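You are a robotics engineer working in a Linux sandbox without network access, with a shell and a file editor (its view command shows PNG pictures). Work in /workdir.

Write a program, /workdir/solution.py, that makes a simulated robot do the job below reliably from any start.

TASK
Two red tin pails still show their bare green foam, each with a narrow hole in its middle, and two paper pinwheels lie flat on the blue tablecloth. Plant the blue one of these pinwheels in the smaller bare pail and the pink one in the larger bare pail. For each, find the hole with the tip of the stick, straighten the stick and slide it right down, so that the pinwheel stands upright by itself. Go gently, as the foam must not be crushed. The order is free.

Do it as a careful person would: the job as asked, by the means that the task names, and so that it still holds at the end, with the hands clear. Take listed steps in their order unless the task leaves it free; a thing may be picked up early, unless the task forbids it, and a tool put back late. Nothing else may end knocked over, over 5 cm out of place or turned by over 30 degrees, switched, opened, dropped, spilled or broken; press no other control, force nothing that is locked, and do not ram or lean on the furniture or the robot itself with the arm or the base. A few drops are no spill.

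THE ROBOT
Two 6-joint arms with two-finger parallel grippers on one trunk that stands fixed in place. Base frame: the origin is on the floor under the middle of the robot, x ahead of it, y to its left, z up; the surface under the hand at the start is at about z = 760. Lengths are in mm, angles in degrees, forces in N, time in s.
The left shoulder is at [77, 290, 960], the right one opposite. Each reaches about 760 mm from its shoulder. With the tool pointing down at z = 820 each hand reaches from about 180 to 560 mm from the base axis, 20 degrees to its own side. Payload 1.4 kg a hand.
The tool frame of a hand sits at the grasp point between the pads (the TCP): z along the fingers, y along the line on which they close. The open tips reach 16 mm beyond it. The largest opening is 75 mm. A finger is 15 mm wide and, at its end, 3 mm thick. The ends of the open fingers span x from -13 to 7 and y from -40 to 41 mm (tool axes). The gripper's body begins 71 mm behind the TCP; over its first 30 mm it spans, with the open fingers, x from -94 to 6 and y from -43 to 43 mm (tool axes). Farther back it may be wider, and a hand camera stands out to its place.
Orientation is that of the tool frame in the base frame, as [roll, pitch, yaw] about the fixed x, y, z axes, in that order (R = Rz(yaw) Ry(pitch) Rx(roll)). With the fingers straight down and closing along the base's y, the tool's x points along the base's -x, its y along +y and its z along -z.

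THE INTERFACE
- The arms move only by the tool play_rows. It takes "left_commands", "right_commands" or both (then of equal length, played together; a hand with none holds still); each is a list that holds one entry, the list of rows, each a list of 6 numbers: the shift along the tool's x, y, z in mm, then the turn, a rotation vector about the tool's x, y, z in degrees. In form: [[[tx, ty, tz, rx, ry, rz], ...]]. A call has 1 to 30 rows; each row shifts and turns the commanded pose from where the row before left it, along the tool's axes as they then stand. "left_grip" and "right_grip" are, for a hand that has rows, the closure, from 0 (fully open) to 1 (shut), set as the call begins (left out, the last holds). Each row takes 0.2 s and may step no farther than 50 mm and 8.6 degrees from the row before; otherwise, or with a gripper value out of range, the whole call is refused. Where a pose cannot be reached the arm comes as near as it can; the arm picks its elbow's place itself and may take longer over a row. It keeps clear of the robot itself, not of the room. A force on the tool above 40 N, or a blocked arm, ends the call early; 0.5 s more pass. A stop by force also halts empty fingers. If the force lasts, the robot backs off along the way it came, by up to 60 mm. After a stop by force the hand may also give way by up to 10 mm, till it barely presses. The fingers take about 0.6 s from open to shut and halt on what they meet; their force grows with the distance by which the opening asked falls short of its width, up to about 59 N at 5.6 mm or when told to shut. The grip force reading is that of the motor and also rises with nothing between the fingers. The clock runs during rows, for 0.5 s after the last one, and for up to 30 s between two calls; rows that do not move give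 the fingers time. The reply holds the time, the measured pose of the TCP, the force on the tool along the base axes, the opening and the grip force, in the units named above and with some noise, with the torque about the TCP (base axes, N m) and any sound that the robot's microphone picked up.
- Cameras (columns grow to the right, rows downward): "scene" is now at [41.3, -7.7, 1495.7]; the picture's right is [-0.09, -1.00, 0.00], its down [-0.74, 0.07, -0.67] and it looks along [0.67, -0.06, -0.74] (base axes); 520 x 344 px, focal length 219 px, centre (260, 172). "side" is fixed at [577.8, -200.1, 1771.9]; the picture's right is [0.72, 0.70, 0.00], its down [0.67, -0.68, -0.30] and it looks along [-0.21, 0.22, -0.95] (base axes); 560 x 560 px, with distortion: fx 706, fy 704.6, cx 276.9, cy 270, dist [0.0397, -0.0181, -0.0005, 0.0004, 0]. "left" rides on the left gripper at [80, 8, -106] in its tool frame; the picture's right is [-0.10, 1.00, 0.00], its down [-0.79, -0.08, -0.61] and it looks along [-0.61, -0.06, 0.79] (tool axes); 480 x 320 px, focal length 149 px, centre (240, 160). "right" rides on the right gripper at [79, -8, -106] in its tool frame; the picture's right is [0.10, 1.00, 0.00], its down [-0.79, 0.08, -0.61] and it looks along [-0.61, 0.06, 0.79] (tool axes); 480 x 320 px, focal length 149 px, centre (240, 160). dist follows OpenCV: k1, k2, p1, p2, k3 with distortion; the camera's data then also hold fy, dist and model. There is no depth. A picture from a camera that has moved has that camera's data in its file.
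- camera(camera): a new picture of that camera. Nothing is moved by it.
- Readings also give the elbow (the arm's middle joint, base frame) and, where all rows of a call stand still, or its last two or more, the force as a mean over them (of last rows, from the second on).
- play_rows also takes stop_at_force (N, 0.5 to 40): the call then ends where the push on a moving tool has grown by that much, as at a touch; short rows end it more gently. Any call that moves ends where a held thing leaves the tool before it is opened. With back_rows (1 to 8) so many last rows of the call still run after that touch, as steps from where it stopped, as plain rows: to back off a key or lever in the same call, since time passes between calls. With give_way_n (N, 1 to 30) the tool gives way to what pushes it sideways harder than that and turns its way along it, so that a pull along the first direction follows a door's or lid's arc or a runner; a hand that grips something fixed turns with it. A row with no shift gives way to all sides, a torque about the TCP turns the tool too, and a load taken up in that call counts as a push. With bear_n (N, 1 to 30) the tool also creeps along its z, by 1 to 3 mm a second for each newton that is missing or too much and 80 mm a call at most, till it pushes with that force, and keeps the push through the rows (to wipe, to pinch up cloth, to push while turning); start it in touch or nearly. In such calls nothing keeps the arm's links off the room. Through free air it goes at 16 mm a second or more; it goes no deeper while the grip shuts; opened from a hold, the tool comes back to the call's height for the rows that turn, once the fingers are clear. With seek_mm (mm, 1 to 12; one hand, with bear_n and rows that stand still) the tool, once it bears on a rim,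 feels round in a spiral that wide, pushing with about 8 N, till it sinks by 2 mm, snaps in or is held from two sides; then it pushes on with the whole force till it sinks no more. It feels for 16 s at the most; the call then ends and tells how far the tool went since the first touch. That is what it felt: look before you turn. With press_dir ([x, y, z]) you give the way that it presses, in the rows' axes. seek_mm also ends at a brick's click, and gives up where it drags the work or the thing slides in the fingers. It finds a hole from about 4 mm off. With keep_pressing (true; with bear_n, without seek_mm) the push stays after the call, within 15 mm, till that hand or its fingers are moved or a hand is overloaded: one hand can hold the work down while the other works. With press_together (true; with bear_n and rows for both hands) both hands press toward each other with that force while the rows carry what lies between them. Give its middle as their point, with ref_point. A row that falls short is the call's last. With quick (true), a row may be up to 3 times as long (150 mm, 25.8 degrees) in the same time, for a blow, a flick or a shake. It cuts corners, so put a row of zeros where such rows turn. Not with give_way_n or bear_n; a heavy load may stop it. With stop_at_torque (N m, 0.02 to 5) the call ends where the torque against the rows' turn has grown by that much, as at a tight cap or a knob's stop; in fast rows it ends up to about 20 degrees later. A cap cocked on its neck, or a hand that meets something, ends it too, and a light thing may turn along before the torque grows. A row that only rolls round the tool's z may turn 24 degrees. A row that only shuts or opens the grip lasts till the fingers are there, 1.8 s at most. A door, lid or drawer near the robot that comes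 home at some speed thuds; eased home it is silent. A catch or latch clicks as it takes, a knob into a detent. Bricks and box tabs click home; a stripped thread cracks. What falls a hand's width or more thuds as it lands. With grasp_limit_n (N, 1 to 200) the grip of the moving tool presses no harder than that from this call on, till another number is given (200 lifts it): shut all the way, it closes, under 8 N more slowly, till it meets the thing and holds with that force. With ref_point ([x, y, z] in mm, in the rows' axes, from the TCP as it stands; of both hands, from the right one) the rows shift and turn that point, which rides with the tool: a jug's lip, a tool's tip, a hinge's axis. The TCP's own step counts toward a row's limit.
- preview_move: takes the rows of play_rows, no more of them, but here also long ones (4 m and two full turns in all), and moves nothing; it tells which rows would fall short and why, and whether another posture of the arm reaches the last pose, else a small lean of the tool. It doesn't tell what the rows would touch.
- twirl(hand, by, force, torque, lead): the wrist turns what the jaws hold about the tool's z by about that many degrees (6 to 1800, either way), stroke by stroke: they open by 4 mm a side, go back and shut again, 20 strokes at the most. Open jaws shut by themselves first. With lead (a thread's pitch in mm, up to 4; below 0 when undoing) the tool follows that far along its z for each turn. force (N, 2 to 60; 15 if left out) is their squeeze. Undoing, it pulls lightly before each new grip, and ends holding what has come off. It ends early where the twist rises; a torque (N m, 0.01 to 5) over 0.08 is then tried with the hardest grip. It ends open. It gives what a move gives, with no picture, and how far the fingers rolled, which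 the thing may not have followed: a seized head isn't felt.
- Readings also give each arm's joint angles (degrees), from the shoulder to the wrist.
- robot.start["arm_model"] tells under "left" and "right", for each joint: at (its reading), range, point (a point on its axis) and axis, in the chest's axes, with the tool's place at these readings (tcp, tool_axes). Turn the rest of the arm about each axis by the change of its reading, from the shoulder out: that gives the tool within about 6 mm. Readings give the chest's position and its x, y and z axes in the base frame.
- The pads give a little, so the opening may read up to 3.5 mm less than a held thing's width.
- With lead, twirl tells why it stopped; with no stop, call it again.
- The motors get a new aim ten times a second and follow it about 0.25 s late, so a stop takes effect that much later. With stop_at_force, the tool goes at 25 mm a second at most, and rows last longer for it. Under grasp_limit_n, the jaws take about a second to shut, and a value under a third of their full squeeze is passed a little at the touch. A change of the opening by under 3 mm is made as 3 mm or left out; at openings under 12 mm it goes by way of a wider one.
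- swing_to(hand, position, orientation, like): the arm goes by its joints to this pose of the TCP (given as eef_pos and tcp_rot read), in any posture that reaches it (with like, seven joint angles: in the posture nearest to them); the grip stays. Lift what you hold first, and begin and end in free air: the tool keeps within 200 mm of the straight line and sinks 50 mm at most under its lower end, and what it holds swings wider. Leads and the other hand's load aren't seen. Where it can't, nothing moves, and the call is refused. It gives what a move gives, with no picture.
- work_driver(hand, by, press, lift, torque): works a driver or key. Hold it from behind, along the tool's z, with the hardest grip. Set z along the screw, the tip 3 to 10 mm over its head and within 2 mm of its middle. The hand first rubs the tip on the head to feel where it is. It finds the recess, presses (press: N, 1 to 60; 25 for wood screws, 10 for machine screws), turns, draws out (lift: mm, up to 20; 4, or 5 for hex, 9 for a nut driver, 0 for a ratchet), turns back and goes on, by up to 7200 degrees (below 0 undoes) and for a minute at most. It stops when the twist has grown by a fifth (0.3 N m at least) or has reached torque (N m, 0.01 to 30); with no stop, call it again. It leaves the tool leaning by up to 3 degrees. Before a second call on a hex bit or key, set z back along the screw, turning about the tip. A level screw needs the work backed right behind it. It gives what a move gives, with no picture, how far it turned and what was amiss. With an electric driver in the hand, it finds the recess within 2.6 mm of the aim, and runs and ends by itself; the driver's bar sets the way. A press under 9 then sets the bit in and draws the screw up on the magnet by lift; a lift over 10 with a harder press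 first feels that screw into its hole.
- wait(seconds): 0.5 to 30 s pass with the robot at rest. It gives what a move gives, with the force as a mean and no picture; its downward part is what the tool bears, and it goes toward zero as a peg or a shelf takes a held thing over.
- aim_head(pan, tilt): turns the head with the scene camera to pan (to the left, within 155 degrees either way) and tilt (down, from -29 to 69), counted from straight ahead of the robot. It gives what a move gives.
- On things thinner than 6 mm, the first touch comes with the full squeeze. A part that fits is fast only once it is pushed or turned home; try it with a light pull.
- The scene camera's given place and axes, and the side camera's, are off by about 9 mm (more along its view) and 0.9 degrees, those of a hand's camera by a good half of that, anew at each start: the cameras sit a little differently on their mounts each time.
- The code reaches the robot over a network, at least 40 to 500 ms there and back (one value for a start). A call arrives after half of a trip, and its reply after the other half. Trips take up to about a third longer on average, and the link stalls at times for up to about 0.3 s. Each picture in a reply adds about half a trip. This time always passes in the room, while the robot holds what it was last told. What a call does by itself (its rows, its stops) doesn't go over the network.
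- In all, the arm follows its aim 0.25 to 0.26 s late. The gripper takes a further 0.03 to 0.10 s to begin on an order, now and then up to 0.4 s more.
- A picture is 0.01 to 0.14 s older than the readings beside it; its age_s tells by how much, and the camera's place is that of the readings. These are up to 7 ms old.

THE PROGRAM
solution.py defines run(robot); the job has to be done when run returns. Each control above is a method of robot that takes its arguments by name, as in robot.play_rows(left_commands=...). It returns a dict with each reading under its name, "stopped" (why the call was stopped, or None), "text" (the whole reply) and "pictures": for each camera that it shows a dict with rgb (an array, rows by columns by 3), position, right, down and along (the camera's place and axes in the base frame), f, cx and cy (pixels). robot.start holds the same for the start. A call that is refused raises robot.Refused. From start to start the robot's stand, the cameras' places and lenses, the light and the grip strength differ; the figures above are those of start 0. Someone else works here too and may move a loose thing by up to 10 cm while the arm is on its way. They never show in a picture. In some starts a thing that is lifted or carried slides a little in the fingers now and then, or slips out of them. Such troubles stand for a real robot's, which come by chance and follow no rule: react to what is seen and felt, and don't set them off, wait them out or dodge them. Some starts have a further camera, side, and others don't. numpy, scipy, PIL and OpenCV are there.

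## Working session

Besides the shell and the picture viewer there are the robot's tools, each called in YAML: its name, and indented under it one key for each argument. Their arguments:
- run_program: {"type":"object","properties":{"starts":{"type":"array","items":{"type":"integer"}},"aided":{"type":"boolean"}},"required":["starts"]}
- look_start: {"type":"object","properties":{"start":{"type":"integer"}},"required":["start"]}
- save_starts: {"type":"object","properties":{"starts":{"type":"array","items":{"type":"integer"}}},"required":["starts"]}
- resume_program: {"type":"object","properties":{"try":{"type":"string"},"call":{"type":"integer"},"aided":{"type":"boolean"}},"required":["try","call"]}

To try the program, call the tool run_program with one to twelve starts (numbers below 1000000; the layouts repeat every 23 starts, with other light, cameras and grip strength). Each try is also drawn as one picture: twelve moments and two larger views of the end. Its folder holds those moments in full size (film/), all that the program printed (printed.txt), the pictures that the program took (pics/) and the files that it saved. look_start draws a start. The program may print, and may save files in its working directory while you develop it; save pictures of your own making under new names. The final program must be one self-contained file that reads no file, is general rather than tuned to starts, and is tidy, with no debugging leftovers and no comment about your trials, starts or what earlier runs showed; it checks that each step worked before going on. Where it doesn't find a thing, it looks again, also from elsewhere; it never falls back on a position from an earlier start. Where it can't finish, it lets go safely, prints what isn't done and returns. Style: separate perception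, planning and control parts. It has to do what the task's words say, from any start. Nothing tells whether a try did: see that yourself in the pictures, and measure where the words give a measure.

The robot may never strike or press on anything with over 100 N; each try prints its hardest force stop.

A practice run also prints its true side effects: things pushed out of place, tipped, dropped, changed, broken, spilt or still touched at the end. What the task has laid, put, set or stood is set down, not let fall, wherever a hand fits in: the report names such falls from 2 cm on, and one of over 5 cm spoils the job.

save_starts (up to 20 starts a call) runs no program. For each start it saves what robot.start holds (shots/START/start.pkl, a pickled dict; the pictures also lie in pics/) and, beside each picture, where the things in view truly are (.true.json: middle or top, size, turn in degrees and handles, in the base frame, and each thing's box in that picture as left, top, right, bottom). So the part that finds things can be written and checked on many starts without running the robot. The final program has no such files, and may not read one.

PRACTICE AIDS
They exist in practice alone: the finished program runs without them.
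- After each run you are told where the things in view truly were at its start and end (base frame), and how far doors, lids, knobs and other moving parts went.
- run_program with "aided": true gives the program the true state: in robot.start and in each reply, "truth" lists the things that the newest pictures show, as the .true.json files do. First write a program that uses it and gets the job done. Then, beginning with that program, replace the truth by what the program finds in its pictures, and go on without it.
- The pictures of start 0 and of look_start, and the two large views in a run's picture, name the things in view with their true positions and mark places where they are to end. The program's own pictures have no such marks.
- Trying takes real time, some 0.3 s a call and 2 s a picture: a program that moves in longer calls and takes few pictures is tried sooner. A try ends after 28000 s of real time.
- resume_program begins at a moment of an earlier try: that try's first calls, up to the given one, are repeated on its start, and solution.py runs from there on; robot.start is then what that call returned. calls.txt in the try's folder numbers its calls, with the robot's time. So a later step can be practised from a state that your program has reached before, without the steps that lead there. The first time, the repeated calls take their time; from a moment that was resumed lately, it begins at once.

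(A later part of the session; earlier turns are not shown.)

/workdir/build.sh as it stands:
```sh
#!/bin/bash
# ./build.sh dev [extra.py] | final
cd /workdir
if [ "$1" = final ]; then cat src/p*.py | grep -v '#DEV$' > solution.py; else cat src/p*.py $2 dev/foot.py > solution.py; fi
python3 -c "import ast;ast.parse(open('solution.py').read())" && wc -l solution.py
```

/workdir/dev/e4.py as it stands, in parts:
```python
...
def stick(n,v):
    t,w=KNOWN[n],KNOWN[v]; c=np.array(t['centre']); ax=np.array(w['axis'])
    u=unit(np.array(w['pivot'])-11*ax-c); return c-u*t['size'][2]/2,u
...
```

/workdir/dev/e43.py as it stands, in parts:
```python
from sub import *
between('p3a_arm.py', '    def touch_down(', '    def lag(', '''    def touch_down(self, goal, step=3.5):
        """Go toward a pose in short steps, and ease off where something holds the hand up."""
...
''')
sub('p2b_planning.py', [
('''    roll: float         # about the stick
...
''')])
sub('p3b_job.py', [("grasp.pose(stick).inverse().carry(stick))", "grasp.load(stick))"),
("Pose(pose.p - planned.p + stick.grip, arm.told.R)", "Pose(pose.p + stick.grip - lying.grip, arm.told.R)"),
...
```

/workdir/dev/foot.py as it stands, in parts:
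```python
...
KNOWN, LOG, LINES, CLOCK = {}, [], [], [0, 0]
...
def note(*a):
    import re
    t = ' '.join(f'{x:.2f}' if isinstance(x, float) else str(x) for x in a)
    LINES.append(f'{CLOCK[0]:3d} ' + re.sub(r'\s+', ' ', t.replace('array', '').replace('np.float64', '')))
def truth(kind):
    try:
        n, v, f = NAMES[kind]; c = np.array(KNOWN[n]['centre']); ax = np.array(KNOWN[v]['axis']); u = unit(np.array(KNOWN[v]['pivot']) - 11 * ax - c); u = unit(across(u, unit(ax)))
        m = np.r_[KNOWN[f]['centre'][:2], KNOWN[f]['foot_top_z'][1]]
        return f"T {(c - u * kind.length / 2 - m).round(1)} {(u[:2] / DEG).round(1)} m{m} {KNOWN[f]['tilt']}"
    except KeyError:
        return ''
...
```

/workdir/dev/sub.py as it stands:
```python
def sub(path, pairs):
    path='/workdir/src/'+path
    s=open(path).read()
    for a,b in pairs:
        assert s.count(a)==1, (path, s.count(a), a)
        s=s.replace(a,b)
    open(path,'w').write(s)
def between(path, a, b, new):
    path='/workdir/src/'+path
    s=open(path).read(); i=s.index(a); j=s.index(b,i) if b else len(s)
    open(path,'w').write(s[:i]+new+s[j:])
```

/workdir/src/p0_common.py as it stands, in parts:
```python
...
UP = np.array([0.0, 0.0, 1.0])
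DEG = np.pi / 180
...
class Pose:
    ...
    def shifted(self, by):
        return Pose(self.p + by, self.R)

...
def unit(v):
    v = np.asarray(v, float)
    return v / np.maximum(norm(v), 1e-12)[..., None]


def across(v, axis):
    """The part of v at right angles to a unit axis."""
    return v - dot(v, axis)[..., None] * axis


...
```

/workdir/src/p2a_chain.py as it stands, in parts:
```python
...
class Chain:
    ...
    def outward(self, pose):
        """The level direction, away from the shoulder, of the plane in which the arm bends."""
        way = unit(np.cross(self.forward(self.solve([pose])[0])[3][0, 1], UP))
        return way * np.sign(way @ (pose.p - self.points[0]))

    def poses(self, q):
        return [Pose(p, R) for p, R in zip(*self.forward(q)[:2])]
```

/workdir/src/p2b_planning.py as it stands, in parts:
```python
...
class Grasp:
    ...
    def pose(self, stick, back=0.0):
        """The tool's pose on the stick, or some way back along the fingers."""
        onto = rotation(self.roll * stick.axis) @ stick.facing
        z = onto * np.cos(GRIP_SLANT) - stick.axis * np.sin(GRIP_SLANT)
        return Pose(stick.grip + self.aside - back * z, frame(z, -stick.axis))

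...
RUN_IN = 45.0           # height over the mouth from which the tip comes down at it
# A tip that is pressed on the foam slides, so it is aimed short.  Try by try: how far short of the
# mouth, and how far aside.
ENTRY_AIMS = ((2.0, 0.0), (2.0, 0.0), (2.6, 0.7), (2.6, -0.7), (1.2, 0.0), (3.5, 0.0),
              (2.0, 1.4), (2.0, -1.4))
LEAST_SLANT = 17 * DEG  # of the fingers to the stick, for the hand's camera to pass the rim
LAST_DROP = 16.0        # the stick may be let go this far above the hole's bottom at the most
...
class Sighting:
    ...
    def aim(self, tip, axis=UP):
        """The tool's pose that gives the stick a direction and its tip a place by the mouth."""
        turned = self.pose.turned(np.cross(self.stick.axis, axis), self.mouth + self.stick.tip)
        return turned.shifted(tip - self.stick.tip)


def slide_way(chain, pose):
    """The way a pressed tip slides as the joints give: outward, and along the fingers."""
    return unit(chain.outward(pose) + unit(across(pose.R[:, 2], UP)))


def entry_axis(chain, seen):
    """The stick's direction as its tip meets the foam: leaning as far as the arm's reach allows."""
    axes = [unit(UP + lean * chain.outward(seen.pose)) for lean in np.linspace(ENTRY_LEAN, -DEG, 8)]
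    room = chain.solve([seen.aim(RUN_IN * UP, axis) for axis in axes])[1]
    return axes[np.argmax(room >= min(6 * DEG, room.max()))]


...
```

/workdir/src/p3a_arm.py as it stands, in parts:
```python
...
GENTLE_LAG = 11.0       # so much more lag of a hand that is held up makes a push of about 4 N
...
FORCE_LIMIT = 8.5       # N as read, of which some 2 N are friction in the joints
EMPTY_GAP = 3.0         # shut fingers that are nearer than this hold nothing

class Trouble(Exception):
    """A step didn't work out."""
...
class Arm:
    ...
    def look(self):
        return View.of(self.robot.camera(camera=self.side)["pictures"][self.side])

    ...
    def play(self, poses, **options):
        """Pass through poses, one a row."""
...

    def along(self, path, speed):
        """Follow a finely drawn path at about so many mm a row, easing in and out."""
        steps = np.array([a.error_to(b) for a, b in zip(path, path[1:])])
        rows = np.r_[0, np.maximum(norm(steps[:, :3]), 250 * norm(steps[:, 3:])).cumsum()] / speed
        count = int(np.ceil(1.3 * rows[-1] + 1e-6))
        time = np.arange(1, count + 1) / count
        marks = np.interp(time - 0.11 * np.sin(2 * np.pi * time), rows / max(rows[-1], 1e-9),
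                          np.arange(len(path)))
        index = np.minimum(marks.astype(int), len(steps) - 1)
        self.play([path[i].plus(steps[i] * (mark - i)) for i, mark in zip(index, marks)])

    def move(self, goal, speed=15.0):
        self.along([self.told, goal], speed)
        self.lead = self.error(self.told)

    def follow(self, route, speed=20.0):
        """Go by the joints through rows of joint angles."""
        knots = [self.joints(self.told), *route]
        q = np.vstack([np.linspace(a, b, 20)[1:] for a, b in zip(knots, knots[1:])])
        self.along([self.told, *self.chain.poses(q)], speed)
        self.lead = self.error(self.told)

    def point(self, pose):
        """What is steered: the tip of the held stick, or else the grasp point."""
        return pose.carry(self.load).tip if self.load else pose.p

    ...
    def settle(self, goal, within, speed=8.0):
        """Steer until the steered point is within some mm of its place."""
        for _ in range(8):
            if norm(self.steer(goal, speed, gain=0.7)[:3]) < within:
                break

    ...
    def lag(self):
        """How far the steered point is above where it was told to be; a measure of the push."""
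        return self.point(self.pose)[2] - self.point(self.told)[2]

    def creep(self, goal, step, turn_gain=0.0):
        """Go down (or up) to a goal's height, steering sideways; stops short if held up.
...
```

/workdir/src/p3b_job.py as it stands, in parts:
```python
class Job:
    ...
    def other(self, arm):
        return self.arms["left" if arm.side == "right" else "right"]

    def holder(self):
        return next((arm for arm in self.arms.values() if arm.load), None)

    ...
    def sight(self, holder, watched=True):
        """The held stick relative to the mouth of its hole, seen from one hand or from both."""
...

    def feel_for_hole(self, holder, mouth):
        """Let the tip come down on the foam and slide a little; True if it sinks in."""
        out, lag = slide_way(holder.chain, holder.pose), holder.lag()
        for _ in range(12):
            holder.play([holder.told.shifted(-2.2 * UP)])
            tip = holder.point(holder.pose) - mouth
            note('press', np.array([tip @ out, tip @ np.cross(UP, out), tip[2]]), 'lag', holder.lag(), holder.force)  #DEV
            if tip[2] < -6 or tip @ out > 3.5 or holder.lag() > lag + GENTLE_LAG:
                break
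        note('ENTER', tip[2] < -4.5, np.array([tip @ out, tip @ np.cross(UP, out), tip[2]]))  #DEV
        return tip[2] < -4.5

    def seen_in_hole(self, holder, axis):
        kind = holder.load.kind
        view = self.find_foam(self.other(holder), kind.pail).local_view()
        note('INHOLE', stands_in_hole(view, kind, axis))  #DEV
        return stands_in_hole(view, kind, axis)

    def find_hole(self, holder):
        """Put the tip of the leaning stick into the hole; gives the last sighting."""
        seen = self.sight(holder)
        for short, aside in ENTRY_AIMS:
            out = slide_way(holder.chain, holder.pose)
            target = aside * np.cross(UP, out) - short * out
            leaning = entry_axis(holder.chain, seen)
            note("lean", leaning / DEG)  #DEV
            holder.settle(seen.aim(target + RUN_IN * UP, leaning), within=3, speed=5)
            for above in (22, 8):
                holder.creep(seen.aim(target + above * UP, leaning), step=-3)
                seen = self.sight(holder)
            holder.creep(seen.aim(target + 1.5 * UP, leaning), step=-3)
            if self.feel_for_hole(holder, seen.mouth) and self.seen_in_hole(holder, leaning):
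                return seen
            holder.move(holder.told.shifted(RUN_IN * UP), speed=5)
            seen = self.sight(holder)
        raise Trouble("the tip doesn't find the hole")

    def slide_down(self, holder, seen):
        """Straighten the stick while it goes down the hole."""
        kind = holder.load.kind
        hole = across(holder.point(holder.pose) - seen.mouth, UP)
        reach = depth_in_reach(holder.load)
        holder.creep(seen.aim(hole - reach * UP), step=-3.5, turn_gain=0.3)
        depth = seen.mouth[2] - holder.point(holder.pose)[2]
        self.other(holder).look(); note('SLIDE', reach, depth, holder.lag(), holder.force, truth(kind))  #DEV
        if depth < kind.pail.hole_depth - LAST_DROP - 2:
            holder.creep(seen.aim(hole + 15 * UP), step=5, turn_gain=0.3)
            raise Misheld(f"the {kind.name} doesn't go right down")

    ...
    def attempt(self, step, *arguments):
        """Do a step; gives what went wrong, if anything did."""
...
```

View /workdir/dev/m.png

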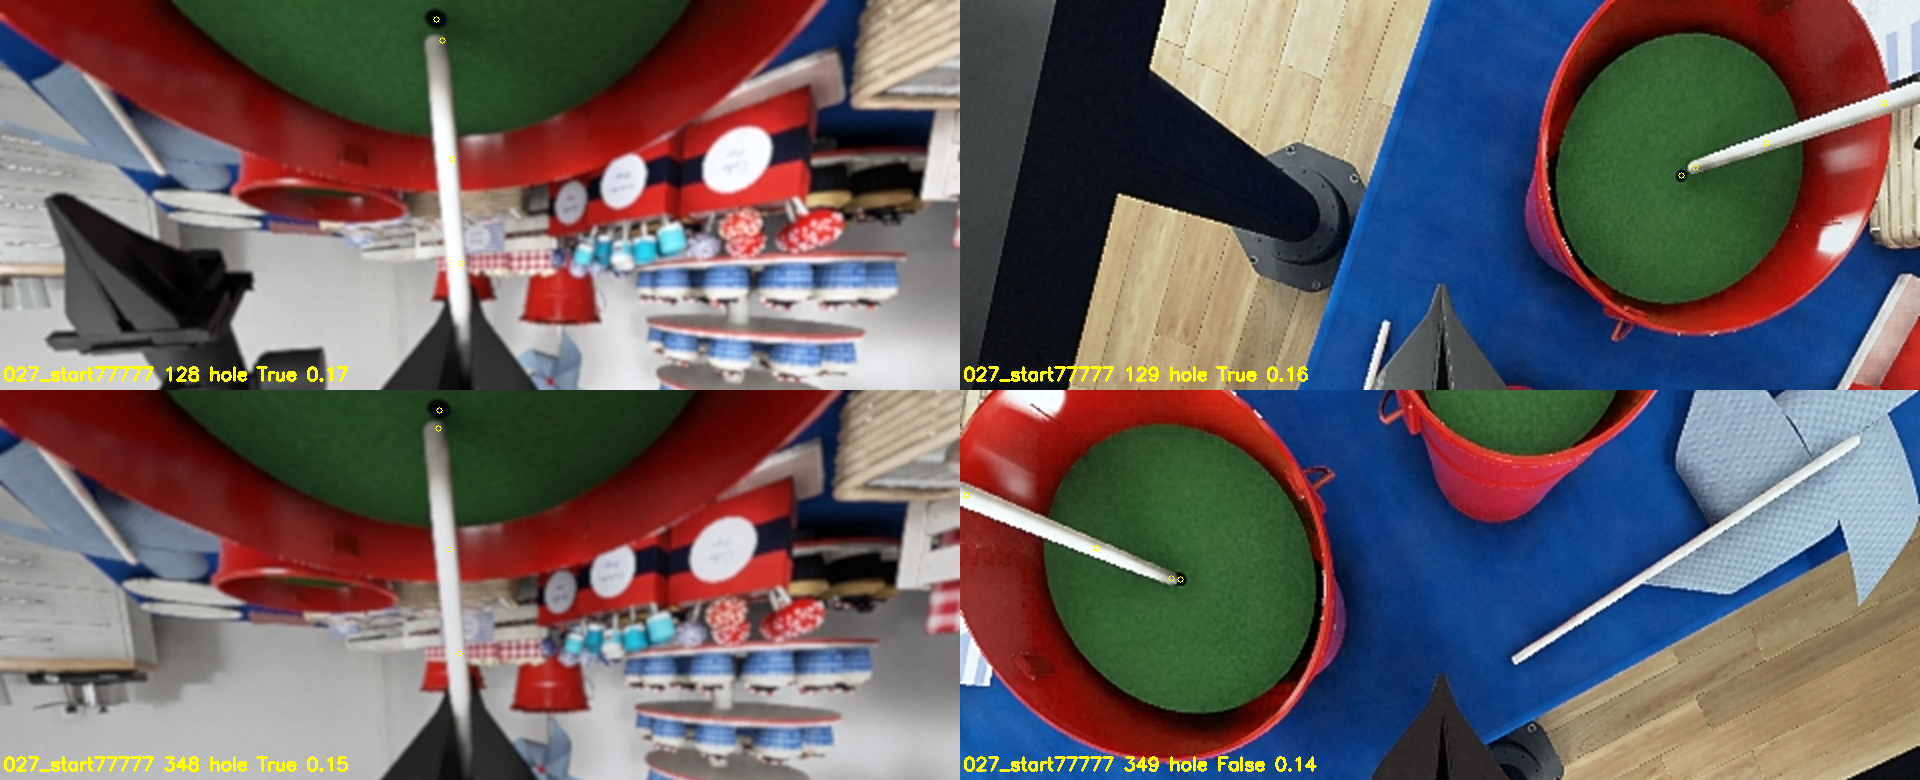

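```bash
cd /workdir/dev && cat > t27.py <<'E'
import sys,glob,re,numpy as np
np.set_printoptions(precision=1,suppress=True,linewidth=200)
num=lambda s:[float(x) for x in re.findall(r'-?\d+\.\d*',s)]
rows=[]
for d in sorted(sum((glob.glob('../runs/'+r) for r in sys.argv[2:]),[])):
    P=[];k=0
    for l in open(d+'/notes.txt'):
        if ' sight ' in l: S=num(l)
        if ' foam ' in l: F=num(l); k=0
        if ' steer ' in l: side=l.split()[2]; E=num(l)
        if ' press ' in l: P.append(num(l)[:4])
        if ' ENTER ' in l:
            P=np.array(P); ok='True' in l; k+=1
            on=P[P[:,2]>-2.5]
            if not len(on): on=P
            j=np.argmin(np.abs(on[:,0]+0.5))
            lean=np.hypot(*S[3:5])
            rows.append((ok,k,side=='left',lean,P[0,0],P[0,1],on[j,0],on[j,1],len(P),F[8]))
            if sys.argv[1]=='v' and (not ok or k>1): print(d[8:],side[0],k,ok,'lean %.1f'%lean,'q5 %.0f'%F[8],'first',P[0,:3],'pass',on[j,:3],'last',P[-1,:3])
            P=[]
R=np.array(rows,float)
print(len(R),'first try',R[R[:,1]==1,0].mean(),(R[:,1]==1).sum(),'second',R[R[:,1]==2,0].mean(),(R[:,1]==2).sum(),'later',R[R[:,1]>2,0].mean(),(R[:,1]>2).sum())
for a,b in ((-9,-1.5),(-1.5,-1),(-1,-.5),(-.5,0),(0,.5),(.5,1),(1,1.5),(1.5,9)):
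    out=[]
    for left in (1,0):
        g=(R[:,7]>=a)&(R[:,7]<b)&(R[:,2]==left); out.append(f'{int(R[g,0].sum())}/{g.sum()}')
    print('aside',a,b,out)
for a,b in ((0,1.5),(1.5,3),(3,4.5),(4.5,6),(6,12)):
    g=(R[:,3]>=a)&(R[:,3]<b); print('lean',a,b,int(R[g,0].sum()),g.sum())
E
python3 t27.py v '025_*' '026_*' '027_*'
```

```text
025_start12 l 1 False lean 6.8 q5 39 first [-1.  -1.3  0.6] pass [-0.3 -0.8 -0.2] last [ 2.2 -2.7 -2.2]
025_start12 l 2 True lean 5.6 q5 39 first [-0.8 -0.2  1.9] pass [-0.8 -0.2  1.9] last [-0.1 -0.6 -7.3]
025_start8 r 1 False lean 6.2 q5 50 first [-0.3  1.2 -0.1] pass [-0.3  1.2 -0.1] last [ 3.7  1.6 -0.9]
025_start8 r 2 False lean 4.8 q5 50 first [-1.2  0.4 -0.1] pass [-1.2  0.4 -0.1] last [ 3.9  0.6 -2.2]
025_start8 r 3 True lean 5.0 q5 50 first [-2.7  0.5  0.1] pass [-0.8  0.8 -0.7] last [ 0.4  0.9 -6.5]
026_start8 l 1 False lean 6.2 q5 38 first [-0.2 -0.4 -0.4] pass [-0.2 -0.4 -0.4] last [ 4.  -0.6 -2.4]
026_start8 l 2 True lean 5.1 q5 38 first [-2.5  0.1  0.4] pass [-1.2  0.5 -0.8] last [-1.2  0.4 -6.2]
027_start1003 r 1 False lean 8.2 q5 38 first [-0.9  0.6 -0.5] pass [-0.3  0.8 -0.9] last [ 3.6  1.6 -2.4]
027_start1003 r 2 False lean 5.7 q5 38 first [-1.6 -0.5  1. ] pass [-0.8 -0.7 -0.5] last [ 2.7 -0.8 -1.9]
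027_start1003 r 3 True lean 6.0 q5 38 first [-1.5  0.5  0.1] pass [-0.2  0.3 -1.8] last [ 0.   0.2 -8.4]
027_start1015 r 1 False lean 5.8 q5 37 first [-1.9  0.5  1.8] pass [-1.2  0.9  0.3] last [ 4.1  0.2 -1.4]
027_start1015 r 2 False lean 4.4 q5 37 first [-1.1 -0.3  0.3] pass [-0.1 -1.2  0. ] last [ 4.1 -1.9 -1.2]
027_start1015 r 3 True lean 4.5 q5 37 first [-2.4  0.5 -0.8] pass [-0.1 -0.2 -1.4] last [-2.4  1.  -9.6]
027_start1016 r 1 False lean 1.9 q5 49 first [-1.3  1.7  0.8] pass [-1.1  1.4  0.3] last [ 4.4  1.2 -2. ]
027_start1016 r 2 False lean 0.1 q5 49 first [-1.6 -0.4  0.1] pass [-0.3 -1.2 -0.5] last [ 3.5 -2.4 -1.8]
027_start1016 r 3 False lean 0.5 q5 49 first [-1.8  0.5  0.1] pass [-0.9  0.1 -0.6] last [ 3.5 -1.6 -2. ]
027_start1016 r 4 False lean 0.6 q5 49 first [-1.8  0.2  1.5] pass [-1.2 -0.1 -0.1] last [ 4.1 -1.9 -2.7]
027_start1016 r 5 False lean 0.5 q5 49 first [-0.8  0.6  0.5] pass [-0.8  0.  -1.7] last [ 5.3 -1.8 -3.8]
027_start1016 r 6 False lean 0.5 q5 49 first [-3.8 -0.4 -0.7] pass [-0.3 -1.8 -1.5] last [ 3.8 -3.2 -3.6]
027_start1016 r 7 False lean 1.7 q5 49 first [-0.8  1.2 -0.1] pass [-0.8  1.2 -0.1] last [ 3.1  1.1 -3.3]
027_start1016 r 8 False lean 1.3 q5 49 first [-0.8 -1.2  1. ] pass [-0.8 -1.2  1. ] last [ 4.2 -2.5 -2.5]
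027_start1019 l 1 False lean 4.5 q5 59 first [-1.1 -0.8  0.6] pass [-0.2 -0.7  0.4] last [ 4.1 -0.  -1.2]
027_start1019 l 2 True lean 1.9 q5 59 first [-1.7  0.1  1.3] pass [-0.5  0.4 -2.3] last [-0.9  0.  -6.6]
027_start77777 l 1 False lean 6.2 q5 50 first [-1.5  1.1 -0.4] pass [-0.9  1.6 -0.6] last [ 5.2  2.1 -2.3]
027_start77777 l 2 False lean 5.7 q5 50 first [-2.5  0.1  0.9] pass [-0.4  1.2 -0. ] last [ 1.1  1.1 -2.1]
027_start77777 l 3 False lean 5.6 q5 50 first [-1.6  1.3 -0. ] pass [ 0.2  1.8 -0.5] last [ 2.2  2.2 -2.4]
027_start77777 l 4 False lean 5.9 q5 50 first [-2.1  0.2  3. ] pass [-0.3  0.4 -1.7] last [ 0.6  0.8 -2.9]
027_start77777 l 5 False lean 5.3 q5 50 first [0.4 0.7 1.6] pass [0.4 0.7 1.6] last [ 3.9  1.2 -1.2]
027_start77777 l 6 False lean 5.6 q5 50 first [-2.9 -0.4  0.1] pass [-0.5  1.6 -1.4] last [ 2.4  2.2 -2.2]
027_start77777 l 7 False lean 5.7 q5 50 first [-1.1  2.6  1.5] pass [-1.   2.6 -0.2] last [ 4.3  4.  -3.1]
027_start77777 l 8 False lean 5.4 q5 50 first [-1.2 -0.5  1.3] pass [-0.6 -0.6  0.2] last [ 2.2 -0.4 -2. ]
56 first try 0.7575757575757576 33 second 0.375 8 later 0.2 15
aside -9 -1.5 ['0/0', '0/1']
aside -1.5 -1 ['2/2', '0/3']
aside -1 -0.5 ['2/5', '1/2']
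aside -0.5 0 ['7/8', '6/7']
aside 0 0.5 ['3/4', '6/9']
aside 0.5 1 ['2/3', '2/4']
aside 1 1.5 ['0/1', '0/3']
aside 1.5 9 ['0/4', '0/0']
lean 0 1.5 0 6
lean 1.5 3 2 4
lean 3 4.5 2 3
lean 4.5 6 14 25
lean 6 12 13 18
```

```bash
cd /workdir/dev && ls -t x*.py | head -40 | tr '\n' ' '; echo; cat x30.py; for f in $(ls -t x*.py | sed -n 2,4p); do echo "--- $f"; head -40 $f | cut -c1-170; done; ls ../runs | cut -c1-3 | uniq -c | tr '\n' ' '
```

```text
x30.py x2.py x1.py 
_dir = depth_in_reach
def depth_in_reach(chain, load):
    note('model', _dir(chain, load))
    return load.kind.pail.hole_depth
def _rel(self, holder):
    raise SystemExit
_sd = Job.slide_down
def _slide(self, holder, seen):
    try: _sd(self, holder, seen)
    except Trouble as t: note('TROUBLE', t)
    self.robot.camera(camera='scene'); raise KeyError('end')
Job.slide_down = _slide
--- x2.py

REPLAY=('016_start0',51)
def outward(arm):
    way = unit(np.cross(arm.chain.forward(arm.q)[3][0, 1], UP))
    return way * np.sign(way[0])
def lower(arm, aim, step=3.0, gain=0.45, tag=''):
    out = outward(arm); side = np.cross(UP, out)
    for _ in range(25):
        error = aim - arm.point(arm.pose)
        if error[2] > -0.5 * step or aim[2] - arm.point(arm.told)[2] > 14: break
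        arm.play([arm.told.shifted(np.r_[gain * error[:2], -step])])
        e = arm.point(arm.pose) - aim
        note(' steer ', tag, np.array([e @ out, e @ side, e[2]]), 'lag', arm.point(arm.pose)[2] - arm.point(arm.told)[2], arm.force)
def experiment(job):
    h = job.holder()
    out = outward(h); side = np.cross(UP, out)
    stick = job.sight(h)
    mouth = h.point(h.pose) - stick.tip
    for trial, (tilt, short) in enumerate([(4, 0.7), (0, 0), (8, 0.7), (4,1.5)] * 8):
        axis = unit(UP + np.tan(tilt * DEG) * out)
        goal = h.pose.turned(np.cross(stick.axis, axis), h.point(h.pose)).shifted(mouth + 45 * UP - h.point(h.pose))
        h.settle(goal, within=3, speed=5)
        for above in (22, 8):
            lower(h, mouth + above * UP - short * out, tag=above)
            stick = job.sight(h)
            mouth = h.point(h.pose) - stick.tip
        lower(h, mouth + 1.5 * UP - short * out, tag='touch')
        path=[]
        for k in range(8):
            e = h.point(h.pose) - mouth; path.append(np.array([e @ out, e @ side, e[2]]).round(1))
            e = h.point(h.pose) - mouth
            if h.point(h.told)[2] < mouth[2] - 17 or e[2] < -6: break
            h.play([h.told.shifted(-2.5 * UP)])
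            e = h.point(h.pose) - mouth
            note('press', np.array([e @ out, e @ side, e[2]]), 'lag', h.point(h.pose)[2] - h.point(h.told)[2], h.force)
        job.other(h).look(); h.look()
        note('ENTER', trial, tilt, short, e[2] < -4, *path[:3], '|', np.array([e @ out, e @ side, e[2]]), truth(stick.kind))
        h.move(h.told.shifted(45 * UP + (np.array([1.2, 0, 0]) if e[2] < -4 else 0)), speed=5)
        stick = job.sight(h)
        mouth = h.point(h.pose) - stick.tip
--- x1.py

REPLAY=('016_start0',51)
def experiment(job):
    h = job.holder()
    h.move(h.told.shifted(45*UP), speed=4)
    q = h.joints(h.told)
    def go(dq, kick, tag=''):
        nonlocal q
        before = h.q; pb = h.point(h.pose)
        q = q + dq * DEG
        h.play(h.chain.poses(np.array([q + k * np.eye(6)[1] * DEG for k in kick])))
        note(tag, 'lag', (q-h.q)/DEG, 'mv', (h.q-before)/DEG, 'tip', h.point(h.pose)-pb)
    K = (-.6, 0, -.6, 0)
    for k in range(5): go(np.eye(6)[1]*.5, (0,), tag='j2')
    for k in range(3): go(np.zeros(6), K, tag='0')
    for j, s, n in ((3, .1, 10), (3, -.1, 10), (4, .1, 7), (4, -.1, 7)):
        for k in range(n): go(np.eye(6)[j]*s, K, tag=f'j{j+1}{s:+}')
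    for k in range(4): go(np.eye(6)[1]*.5, (0,), tag='j2')
    for j, s, n in ((3, .1, 8), (3, -.1, 8)):
        for k in range(n): go(np.eye(6)[j]*s, (-.6,0), tag=f'j{j+1}{s:+}s')
    for k in range(5): go(np.eye(6)[1]*.2, (-.6,0), tag='j2k')
      6 009       4 016       4 022       8 023      12 024       3 025       6 026       8 027 
```

```bash
cd /workdir && cat > dev/x31.py <<'E'

def stir(h, mouth, lag0, out, radius):
    B = np.array([out, np.cross(UP, out), UP]); path = []
    centre = h.told.shifted(3 * UP)
    for k in range(8):
        angles = (k + np.array([1, 2, 3]) / 3) * np.pi + np.pi / 2
        h.play([centre.shifted(radius * np.array([np.cos(a), np.sin(a), 0]) @ B) for a in angles])
        e = B @ (h.point(h.pose) - mouth); path.append(e.round(1))
        note('stir', e, h.lag() - lag0, h.force)
        if e[2] < -4.5: return True, path
        centre = centre.shifted(np.array([-0.6 * (e[0] + 0.3), -0.3 * e[1], np.clip(0.5 * (h.lag() - lag0 - 8), -2, 2)]) @ B)
    return False, path
def experiment(job):
    h = job.holder()
    seen = job.sight(h)
    for trial, (aside, radius) in enumerate([(0, 3), (1.2, 3), (0, 5), (-1.2, 5), (0, 5), (1.2, 5), (0, 3), (-1.2, 3)] * 2):
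        out = slide_way(h.chain, h.pose)
        target = aside * np.cross(UP, out) - 2.0 * out
        leaning = entry_axis(h.chain, seen)
        h.settle(seen.aim(target + RUN_IN * UP, leaning), within=3, speed=5)
        for above in (22, 8):
            h.creep(seen.aim(target + above * UP, leaning), step=-3, turn_gain=0.3 if above == 22 else 0.15)
            seen = job.sight(h)
        h.creep(seen.aim(target + 1.5 * UP, leaning), step=-3)
        lag0 = h.lag()
        ok = job.feel_for_hole(h, seen.mouth); ok2, path = None, []
        if not ok: ok2, path = stir(h, seen.mouth, lag0, out, radius)
        job.other(h).look(); h.look()
        note('TRIAL', trial, aside, radius, (seen.stick.axis[:2] / DEG).round(1), ok, ok2, *path, '|', truth(seen.stick.kind))
        h.move(h.told.shifted(45 * UP), speed=5)
        seen = job.sight(h)
E
(echo "REPLAY=('027_start1016',151)"; cat dev/x31.py) > dev/x.py && ./build.sh dev dev/x.py && sed -n 149,154p runs/027_start1016/calls.txt && sed -n 39,44p runs/027_start77777/calls.txt
```

```text
1632 solution.py
149 249.4 s play_rows
150 249.7 s camera
151 252.5 s play_rows
152 252.8 s camera
153 253.3 s camera
154 256.8 s play_rows
39 85.0 s play_rows
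40 85.3 s camera
41 88.0 s play_rows
42 88.3 s camera
43 88.8 s camera
44 92.1 s play_rows
```

resume_program:
  try: "027_start1016"
  call: 151
  aided: true

```text
start 1016: the program ran to its end; ended at 932 s after 632 calls; force stops 0; side effects: pinwheel f is still touched; picture: runs/028_start1016/film.png
truly, at the start (base frame, mm): small blue pinwheel middle [482.0, -240.0, 793.0], turned 5.0 degrees; medium pink pinwheel middle [535.0, 251.0, 797.0], turned -172.0 degrees; floral foam block middle [630.0, 90.0, 818.0], turned -88.0 degrees; medium tin pail middle [630.0, 90.0, 831.0], turned -90.0 degrees; right small pinwheel vanes middle [493.0, -372.0, 790.0], turned to 7.3 degrees (shut 0.0, open 360.0); left medium pinwheel vanes middle [515.0, 392.0, 793.0], turned to 9.2 degrees (shut 0.0, open 360.0); floral foam block middle [650.0, -175.0, 810.0], turned -90.0 degrees; small tin pail middle [650.0, -175.0, 823.0], turned -90.0 degrees; left medium pail handle middle [678.0, 90.0, 828.0], turned to -0.0 degrees (shut 0.0, open 276.0); right small pail handle middle [691.0, -175.0, 827.0], turned to -0.0 degrees (shut 0.0, open 266.0)
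truly, at the end (base frame, mm): small blue pinwheel middle [629.0, -185.0, 1011.0], turned 123.0 degrees; medium pink pinwheel middle [630.0, 91.0, 940.0], turned 83.0 degrees; floral foam block middle [628.0, -179.0, 810.0], turned -90.0 degrees; right small pail handle middle [675.0, -178.0, 827.0], turned to -0.0 degrees (shut 0.0, open 266.0); small tin pail middle [634.0, -177.0, 823.0], turned -90.0 degrees; right small pinwheel vanes middle [667.0, -171.0, 1137.0], turned to 15.7 degrees (shut 0.0, open 360.0); floral foam block middle [629.0, 90.0, 818.0], turned -88.0 degrees; medium tin pail middle [630.0, 90.0, 831.0], turned -90.0 degrees; left medium pail handle middle [678.0, 90.0, 828.0], turned to -0.0 degrees (shut 0.0, open 276.0); left medium pinwheel vanes middle [660.0, 88.0, 1079.0], turned to 5.5 degrees (shut 0.0, open 360.0); striped menu card middle [777.0, -454.0, 799.0], turned -121.0 degrees; wrapped lifebuoy biscuit middle [917.0, -387.0, 831.0], turned -122.0 degrees; wrapped sailboat biscuit middle [916.0, -387.0, 813.0], turned -120.0 degrees; wrapped sailboat biscuit middle [977.0, -285.0, 831.0], turned -123.0 degrees; wrapped whale biscuit middle [916.0, -386.0, 795.0], turned -121.0 degrees; wrapped sailboat biscuit middle [975.0, -285.0, 813.0], turned -123.0 degrees
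truly, parts that move: right small pinwheel vanes turns from 0 (shut) to 360 (open) degrees: 7.3 at the start, 7.3 to 15.7 on the way, 15.7 at the end; left medium pinwheel vanes turns from 0 (shut) to 360 (open) degrees: 9.2 at the start, 5.1 to 9.2 on the way, 5.5 at the end; left medium pail handle turns from 0 (shut) to 276 (open) degrees: -0 at the start, -0 to -0 on the way, -0 at the end; right small pail handle turns from 0 (shut) to 266 (open) degrees: -0 at the start, -0 to -0 on the way, -0 at the end
```

```bash
cd /workdir && grep -E "TRIAL|TROUBLE|CRASH" runs/028_start1016/notes.txt | cut -c1-260; grep ENTER runs/028_start1016/notes.txt | cut -c1-50 | tr '\n' ';'
```

```text
182 TRIAL 0 0 3 [ 1.3 -0.3] True None | T [ 0.4 -0.9 -7.9] [1.8 0.4] m[ 650. -175. 855.] 0
229 TRIAL 1 1.20 3 [ 1.1 -0. ] False False [ 4. -1.3 -1.9] [ 4.8 1.3 -2.6] [ 4.8 -1.3 -3.2] [ 4.3 0.3 -3.2] [ 3.3 -1.7 -3.6] [ 3.3 0. -3.6] [-0.2 -1.7 -3.7] [-0.7 0.5 -3.5] | T [-0.6 1.4 -0.9] [-2.1 -1. ] m[ 647. -176. 854.] 0
262 TRIAL 2 0 5 [ 4.3 -0.4] True None | T [-0.1 -0.5 -7.6] [ 4.4 -0.2] m[ 637. -178. 855.] 0
310 TRIAL 3 -1.20 5 [4.7 0.2] False False [ 4.1 -4.6 -2.5] [ 6.2 -1.6 -3.8] [ 3. -5. -3.2] [ 3.5 -1.6 -4.3] [-0.7 -4.6 -3.5] [ 0.1 -1.1 -4.2] [-1.6 -3.7 -3.6] [-0.3 -0.4 -4.2] | T [-1.5 -1.7 -0.9] [ 2.2 -0.1] m[ 635. -179. 854.] 0
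342 TRIAL 4 0 5 [5.8 0.1] True None | T [ 0.4 -0.5 -7.3] [ 5.8 -0.2] m[ 629. -178. 855.] 0
378 TRIAL 5 1.20 5 [4.1 0.1] True None | T [-1. -0.4 -7.6] [ 4.3 -0.2] m[ 630. -178. 855.] 0
413 TRIAL 6 0 3 [5.4 0.3] True None | T [-1. 0.7 -6.4] [ 5.1 -0.3] m[ 630. -178. 855.] 0
459 TRIAL 7 -1.20 3 [5.3 0.5] False False [ 4.7 -4.7 -2.9] [ 5.3 -1.8 -3.5] [ 4.3 -4.9 -3.5] [ 4.5 -2.2 -4. ] [ 2.3 -4.6 -4.2] [ 2.5 -1.3 -4.4] [-0. -3.5 -4.4] [-0. -0.7 -4.4] | T [ 2.8 -3.5 -1. ] [ 0.9 -0.2] m[ 629. -179. 854.] 0
491 TRIAL 8 0 3 [ 5.6 -0. ] True None | T [-0.3 1.4 -7.4] [ 5.3 -0.6] m[ 629. -179. 855.] 0
537 TRIAL 9 1.20 3 [ 5.3 -0.7] False False [ 4.6 -1.7 -1.7] [ 4.9 -0.1 -2.4] [ 4.5 -2.9 -2.7] [ 4.9 -0.1 -3.5] [ 3.9 -3. -3.8] [ 4.1 -0. -4.1] [ 0.8 -2.3 -4.4] [ 0.1 0.4 -4.2] | T [-0.6 0.1 -1. ] [ 1.4 -0. ] m[ 630. -177. 854.] 0
570 TRIAL 10 0 5 [5.2 0. ] True None | T [ 0.2 -1.4 -9.3] [5.4 0.2] m[ 628. -177. 855.] 0
612 TRIAL 11 -1.20 5 [ 5.7 -0.1] False True [ 4.5 -5.7 -3.1] [ 5.5 -2.5 -3.8] [ 1.6 -5.4 -3.9] [ 2.4 -1.8 -4.6] | T [ 0.3 -1.5 -0.7] [ 3.4 -1. ] m[ 635. -176. 854.] 0
658 TRIAL 12 0 5 [ 5.3 -0.1] False False [ 3.6 -2.4 -2. ] [ 4.5 0.8 -3. ] [ 3.3 -2.9 -2.7] [ 3.5 0.1 -3.5] [-0.9 -3.5 -2.9] [-0.1 0. -3.5] [-1. -3.2 -2.6] [-0.2 -0.1 -3.1] | T [-1.2 -1.1 -0.8] [ 3.3 -0.8] m[ 631. -177. 854.] 0
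702 TRIAL 13 1.20 5 [ 5.2 -0.2] False False [ 3.6 -1.8 -1.3] [ 5.1 0.8 -2.2] [ 2.6 -2.6 -1.7] [ 2.9 0.9 -2.7] [-0.2 -2.3 -1.9] [ 0.6 0.8 -2.9] [-0.7 -2.5 -2.3] [ 0.3 1.2 -2.8] | T [ 0. 1.6 -0.8] [ 3.1 -0.6] m[ 629. -178. 854.] 0
738 TRIAL 14 0 3 [ 5.1 -0.6] True None | T [-0.4 1. -9.3] [ 5.7 -0.4] m[ 628. -178. 855.] 0
780 TRIAL 15 -1.20 3 [5.5 0.3] False True [ 4.7 -3.8 -2.4] [ 6.1 -0.9 -3.5] [ 5.6 -4. -3.8] [ 5.7 -1.3 -4.1] [ 2.2 -3.5 -4.7] | T [ 0.3 -2.6 -1. ] [ 1.1 -0.6] m[ 631. -177. 854.] 0
180 ENTER True [-1.61 -1.1 -7.22];219 ENTER False [ 3.69 -0.59 -1.5 ];260 ENTER True [-2.38 -0.88 -6.7 ];300 ENTER False [ 3.92 -3.06 -2.43];340 ENTER True [-1.24 0.13 -6.57];376 ENTER True [-1.12 0.61 -7.44];411 ENTER True [-1.24 -0.17 -6. ];449 ENTER False [ 4.19 -4.11 -2.44];489 ENTER True [-1. -1.06 -7.06];527 ENTER False [ 4.3 -0.22 -1.17];568 ENTER True [-2.33 -0.49 -7.98];606 ENTER False [ 4.13 -4.03 -2.92];648 ENTER False [ 2.73 -0.65 -1.64];692 ENTER False [ 3.69 -0.51 -1.05];736 ENTER True [-1.45 -0.33 -8.41];773 ENTER False [ 4.07 -2.92 -2.25];
```

```bash
cd /workdir/dev && cp -r ../src ../src_027 && python3 - <<'E'
from sub import *
sub('p2b_planning.py',[('''# A tip that is pressed on the foam slides, so it is aimed short.  Try by try: how far short of the
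# mouth, and how far aside.
ENTRY_AIMS = ((2.0, 0.0), (2.0, 0.0), (2.6, 0.7), (2.6, -0.7), (1.2, 0.0), (3.5, 0.0),
              (2.0, 1.4), (2.0, -1.4))
''','''# A tip that is pressed on the foam slides, so it is to land short of the mouth.  Places for one
# touch after another, along the way that it slides and across it:
LANDINGS = np.array([[-2.0, 0.0], [-2.0, 0.0], [-2.4, 0.0], [-2.2, 0.5], [-2.2, -0.5], [-1.6, 0.0]])
'''),
('''    """The way a pressed tip slides as the joints give: outward, and along the fingers."""
    return unit(chain.outward(pose) + unit(across(pose.R[:, 2], UP)))
''','''    """The way a pressed tip slides as the joints give, outward and along the fingers; and across."""
    way = unit(chain.outward(pose) + unit(across(pose.R[:, 2], UP)))
    return np.array([way, np.cross(UP, way)])
''')])
between('p3b_job.py','    def feel_for_hole','    def seen_in_hole','''    def feel_for_hole(self, holder, mouth, ways):
        """Press the tip lightly on the foam; gives whether it sank in, and the way it went."""
        lag, track = holder.lag(), []
        for _ in range(12):
            holder.play([holder.told.shifted(-2.2 * UP)])
            tip = np.vstack([ways, UP]) @ (holder.point(holder.pose) - mouth)
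            track.append(tip)
            note('press', tip, 'lag', holder.lag(), holder.force)  #DEV
            if tip[2] < -6 or tip[0] > 3.5 or holder.lag() > lag + GENTLE_LAG:
                break
        note('ENTER', tip[2] < -4.5, tip)  #DEV
        return tip[2] < -4.5, np.array(track)

''')
between('p3b_job.py','    def find_hole','    def slide_down','''    def find_hole(self, holder):
        """Put the tip of the leaning stick into the hole; gives the last sighting."""
        seen, allowance = self.sight(holder), np.zeros(2)
        for landing in LANDINGS:
            ways, leaning = slide_way(holder.chain, holder.pose), entry_axis(holder.chain, seen)
            target = (landing + allowance) @ ways
            note("lean", leaning / DEG, allowance)  #DEV
            holder.settle(seen.aim(target + RUN_IN * UP, leaning), within=3, speed=5)
            for above, turn_gain in ((22, 0.3), (8, 0.15)):
                holder.creep(seen.aim(target + above * UP, leaning), step=-3, turn_gain=turn_gain)
                seen = self.sight(holder)
            holder.creep(seen.aim(target + 1.5 * UP, leaning), step=-3)
            sank, track = self.feel_for_hole(holder, seen.mouth, ways)
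            if sank and self.seen_in_hole(holder, leaning):
                return seen
            allowance += 0.45 * np.clip(landing - landing_of(track), -2, 2)
            holder.move(holder.told.shifted(RUN_IN * UP), speed=5)
            seen = self.sight(holder)
        raise Trouble("the tip doesn't find the hole")

''')
sub('p2b_planning.py',[('''def entry_axis(''','''def landing_of(track):
    """Of a pressed tip's track: how far along it landed, and how far aside it passed the mouth."""
    landed = track[np.argmax(track[:, 2] < 1.0):]
    return np.array([landed[0, 0], landed[np.argmin(np.abs(landed[:, 0] + 0.5)), 1]])


def entry_axis(''')])
sub('p3a_arm.py',[('''        self.along([self.told, *self.chain.poses(q)], speed)
''','''        path = [self.told, *self.chain.poses(q)]
        swing = np.abs(np.diff(knots, axis=0)).max(axis=1).sum()
        self.along(path, speed, least_rows=swing / JOINT_STEP)
'''),
('''    def along(self, path, speed):''','''    def along(self, path, speed, least_rows=0.0):'''),
('''        count = int(np.ceil(1.3 * rows[-1] + 1e-6))''','''        count = int(np.ceil(1.3 * max(rows[-1], least_rows) + 1e-6))'''),
('''EMPTY_GAP = 3.0 ''','''JOINT_STEP = 5 * DEG    # the most that a joint is to turn in a row
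EMPTY_GAP = 3.0 ''')])
E
cat sub.py; cat > x32.py <<'E'

def experiment(job):
    h = job.holder()
    for trial in range(9):
        t = job.attempt(job.find_hole, h)
        note('TRIAL', trial, t)
        if not t: h.move(h.told.shifted(45 * UP), speed=5)
        if CLOCK[0] > 800: break
E
cd .. && (echo "REPLAY=('027_start77777',41)"; cat dev/x32.py) > dev/x.py && ./build.sh dev dev/x.py
```

```text
def sub(path, pairs):
    path='/workdir/src/'+path
    s=open(path).read()
    for a,b in pairs:
        assert s.count(a)==1, (path, s.count(a), a)
        s=s.replace(a,b)
    open(path,'w').write(s)
def between(path, a, b, new):
    path='/workdir/src/'+path
    s=open(path).read(); i=s.index(a); j=s.index(b,i) if b else len(s)
    open(path,'w').write(s[:i]+new+s[j:])
1620 solution.py
```

resume_program:
  try: "027_start77777"
  call: 41
  aided: true

```text
start 77777: the program ran to its end; ended at 88 s after 0 calls; force stops 0; side effects: pinwheel c is still touched; picture: runs/029_start77777/film.png
truly, at the start (base frame, mm): small blue pinwheel middle [432.0, -240.0, 793.0], turned 5.0 degrees; medium pink pinwheel middle [485.0, 251.0, 797.0], turned -172.0 degrees; right small pinwheel vanes middle [443.0, -372.0, 790.0], turned to 7.3 degrees (shut 0.0, open 360.0); floral foam block middle [600.0, -175.0, 810.0], turned -90.0 degrees; small tin pail middle [600.0, -175.0, 823.0], turned -90.0 degrees; floral foam block middle [580.0, 90.0, 818.0], turned -88.0 degrees; medium tin pail middle [580.0, 90.0, 831.0], turned -90.0 degrees; right small pail handle middle [641.0, -175.0, 827.0], turned to -0.0 degrees (shut 0.0, open 266.0); left medium pail handle middle [628.0, 90.0, 828.0], turned to -0.0 degrees (shut 0.0, open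 276.0); left medium pinwheel vanes middle [465.0, 392.0, 793.0], turned to 9.2 degrees (shut 0.0, open 360.0)
truly, at the end (base frame, mm): small blue pinwheel middle [432.0, -240.0, 793.0], turned 5.0 degrees; medium pink pinwheel middle [563.0, 95.0, 1059.0], turned 59.0 degrees; floral foam block middle [580.0, 90.0, 818.0], turned -88.0 degrees; medium tin pail middle [580.0, 90.0, 831.0], turned -90.0 degrees; left medium pail handle middle [629.0, 90.0, 828.0], turned to -0.0 degrees (shut 0.0, open 276.0); left medium pinwheel vanes middle [583.0, 72.0, 1199.0], turned to 7.2 degrees (shut 0.0, open 360.0); floral foam block middle [600.0, -175.0, 810.0], turned -90.0 degrees; small tin pail middle [600.0, -175.0, 823.0], turned -90.0 degrees; right small pail handle middle [641.0, -175.0, 827.0], turned to -0.0 degrees (shut 0.0, open 266.0); right small pinwheel vanes middle [443.0, -372.0, 790.0], turned to 7.3 degrees (shut 0.0, open 360.0); striped menu card middle [744.0, 356.0, 802.0], turned -55.0 degrees; wrapped lifebuoy biscuit middle [903.0, 256.0, 831.0], turned -54.0 degrees; wrapped sailboat biscuit middle [836.0, 353.0, 831.0], turned -54.0 degrees; marshmallow pop middle [973.0, 16.0, 868.0], turned -91.0 degrees; marshmallow pop middle [973.0, -8.0, 873.0], turned -90.0 degrees; wrapped whale biscuit middle [905.0, 257.0, 813.0], turned -56.0 degrees
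truly, parts that move: right small pinwheel vanes turns from 0 (shut) to 360 (open) degrees: 7.3 at the start, 7.3 to 7.3 on the way, 7.3 at the end; right small pail handle turns from 0 (shut) to 266 (open) degrees: -0 at the start, -0 to -0 on the way, -0 at the end; left medium pail handle turns from 0 (shut) to 276 (open) degrees: -0 at the start, -0 to -0 on the way, -0 at the end; left medium pinwheel vanes turns from 0 (shut) to 360 (open) degrees: 9.2 at the start, 7.2 to 10.4 on the way, 7.2 at the end
  6 CRASH ^ File "solution.py", line 1175, in follow self.along(path, speed, least_rows=swing / JOINT_STEP) ~~
```

```bash
cd /workdir && grep CRASH runs/029_start77777/notes.txt | tail -c 250; (echo "REPLAY=('027_start77777',41); JOINT_STEP=9.0"; cat dev/x32.py) > dev/x.py && ./build.sh dev dev/x.py
```

```text
in play reply = self.robot.play_rows(**{f"{self.side}_commands": [rows]}, **options) File "solution.py", line 1604, in call old = s.old.pop(0); assert old[0] == name, (old[0], name); r = old[2] ^^^^^^^^^^^^^^ AssertionError: ('camera', 'play_rows') 
1620 solution.py
```

resume_program:
  try: "027_start77777"
  call: 41
  aided: true

```text
start 77777: the program ran to its end; ended at 645 s after 538 calls; force stops 0; side effects: pinwheel c is still touched; picture: runs/030_start77777/film.png
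truly, at the start (base frame, mm): small blue pinwheel middle [432.0, -240.0, 793.0], turned 5.0 degrees; medium pink pinwheel middle [485.0, 251.0, 797.0], turned -172.0 degrees; right small pinwheel vanes middle [443.0, -372.0, 790.0], turned to 7.3 degrees (shut 0.0, open 360.0); floral foam block middle [600.0, -175.0, 810.0], turned -90.0 degrees; small tin pail middle [600.0, -175.0, 823.0], turned -90.0 degrees; floral foam block middle [580.0, 90.0, 818.0], turned -88.0 degrees; medium tin pail middle [580.0, 90.0, 831.0], turned -90.0 degrees; right small pail handle middle [641.0, -175.0, 827.0], turned to -0.0 degrees (shut 0.0, open 266.0); left medium pail handle middle [628.0, 90.0, 828.0], turned to -0.0 degrees (shut 0.0, open 276.0); left medium pinwheel vanes middle [465.0, 392.0, 793.0], turned to 9.2 degrees (shut 0.0, open 360.0)
truly, at the end (base frame, mm): small blue pinwheel middle [432.0, -240.0, 793.0], turned 5.0 degrees; medium pink pinwheel middle [595.0, 83.0, 1047.0], turned 55.0 degrees; floral foam block middle [577.0, 86.0, 818.0], turned -87.0 degrees; left medium pail handle middle [629.0, 90.0, 828.0], turned to -0.0 degrees (shut 0.0, open 276.0); medium tin pail middle [581.0, 90.0, 831.0], turned -90.0 degrees; left medium pinwheel vanes middle [635.0, 63.0, 1183.0], turned to 7.0 degrees (shut 0.0, open 360.0); floral foam block middle [600.0, -175.0, 810.0], turned -90.0 degrees; small tin pail middle [600.0, -175.0, 823.0], turned -90.0 degrees; right small pail handle middle [641.0, -175.0, 827.0], turned to -0.0 degrees (shut 0.0, open 266.0); right small pinwheel vanes middle [443.0, -372.0, 790.0], turned to 7.3 degrees (shut 0.0, open 360.0); striped menu card middle [744.0, 356.0, 802.0], turned -55.0 degrees; marshmallow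 pop middle [973.0, 16.0, 868.0], turned -91.0 degrees; marshmallow pop middle [973.0, -8.0, 873.0], turned -90.0 degrees; wrapped lifebuoy biscuit middle [903.0, 256.0, 831.0], turned -54.0 degrees; marshmallow pop middle [973.0, -31.0, 874.0], turned -90.0 degrees; wrapped sailboat biscuit middle [836.0, 353.0, 831.0], turned -54.0 degrees
truly, parts that move: right small pinwheel vanes turns from 0 (shut) to 360 (open) degrees: 7.3 at the start, 7.3 to 7.3 on the way, 7.3 at the end; right small pail handle turns from 0 (shut) to 266 (open) degrees: -0 at the start, -0 to -0 on the way, -0 at the end; left medium pail handle turns from 0 (shut) to 276 (open) degrees: -0 at the start, -0 to -0 on the way, -0 at the end; left medium pinwheel vanes turns from 0 (shut) to 360 (open) degrees: 9.2 at the start, 7 to 9.2 on the way, 7 at the end
```

```bash
cd /workdir && grep -E "TRIAL|TROUBLE|CRASH|ENTER| lean" runs/030_start77777/notes.txt | sed 's/^ *[0-9]* //; s/lean \[[^]]*\]/a/' | cut -c1-60 | paste -sd' ' | sed 's/TRIAL/\nTRIAL/g'
```

```text
a [0. 0.] ENTER False [ 3.08 1.68 -1.81] a [ 0.19 -0.53] ENTER True [ 0.51 -0.32 -7.7 ] 
TRIAL 0 None a [0. 0.] ENTER True [-0.91 -1.39 -8.91] 
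TRIAL 1 None a [0. 0.] ENTER False [ 3.77 1.95 -2.1 ] a [-0.11 -0.38] ENTER True [-0.01 -0.51 -6.38] 
TRIAL 2 None a [0. 0.] ENTER True [ 0.67 0.65 -10.96] 
TRIAL 3 None a [0. 0.] ENTER False [ 4.61 1.89 -1.8 ] a [-0.52 -0.42] ENTER True [-1.33 -0.22 -7.54] 
TRIAL 4 None a [0. 0.] ENTER False [ 3.83 3.01 -1.74] a [-0.55 -0.75] ENTER True [ 0.63 -1.18 -9.72] 
TRIAL 5 None a [0. 0.] ENTER False [ 3.8 1.69 -1.67] a [-0.44 -0.25] ENTER False [ 3.54 1.37 -3. ] a [-0.1 -0.69] ENTER True [-1.54 -0.25 -6.67] 
TRIAL 6 None a [0. 0.] ENTER False [ 2.75 1.56 -2.22] a [ 0.09 -0.23] ENTER True [-0.19 0.92 -6.27] 
TRIAL 7 None a [0. 0.] ENTER True [-1.25 -0.64 -8.35] 
TRIAL 8 None
```

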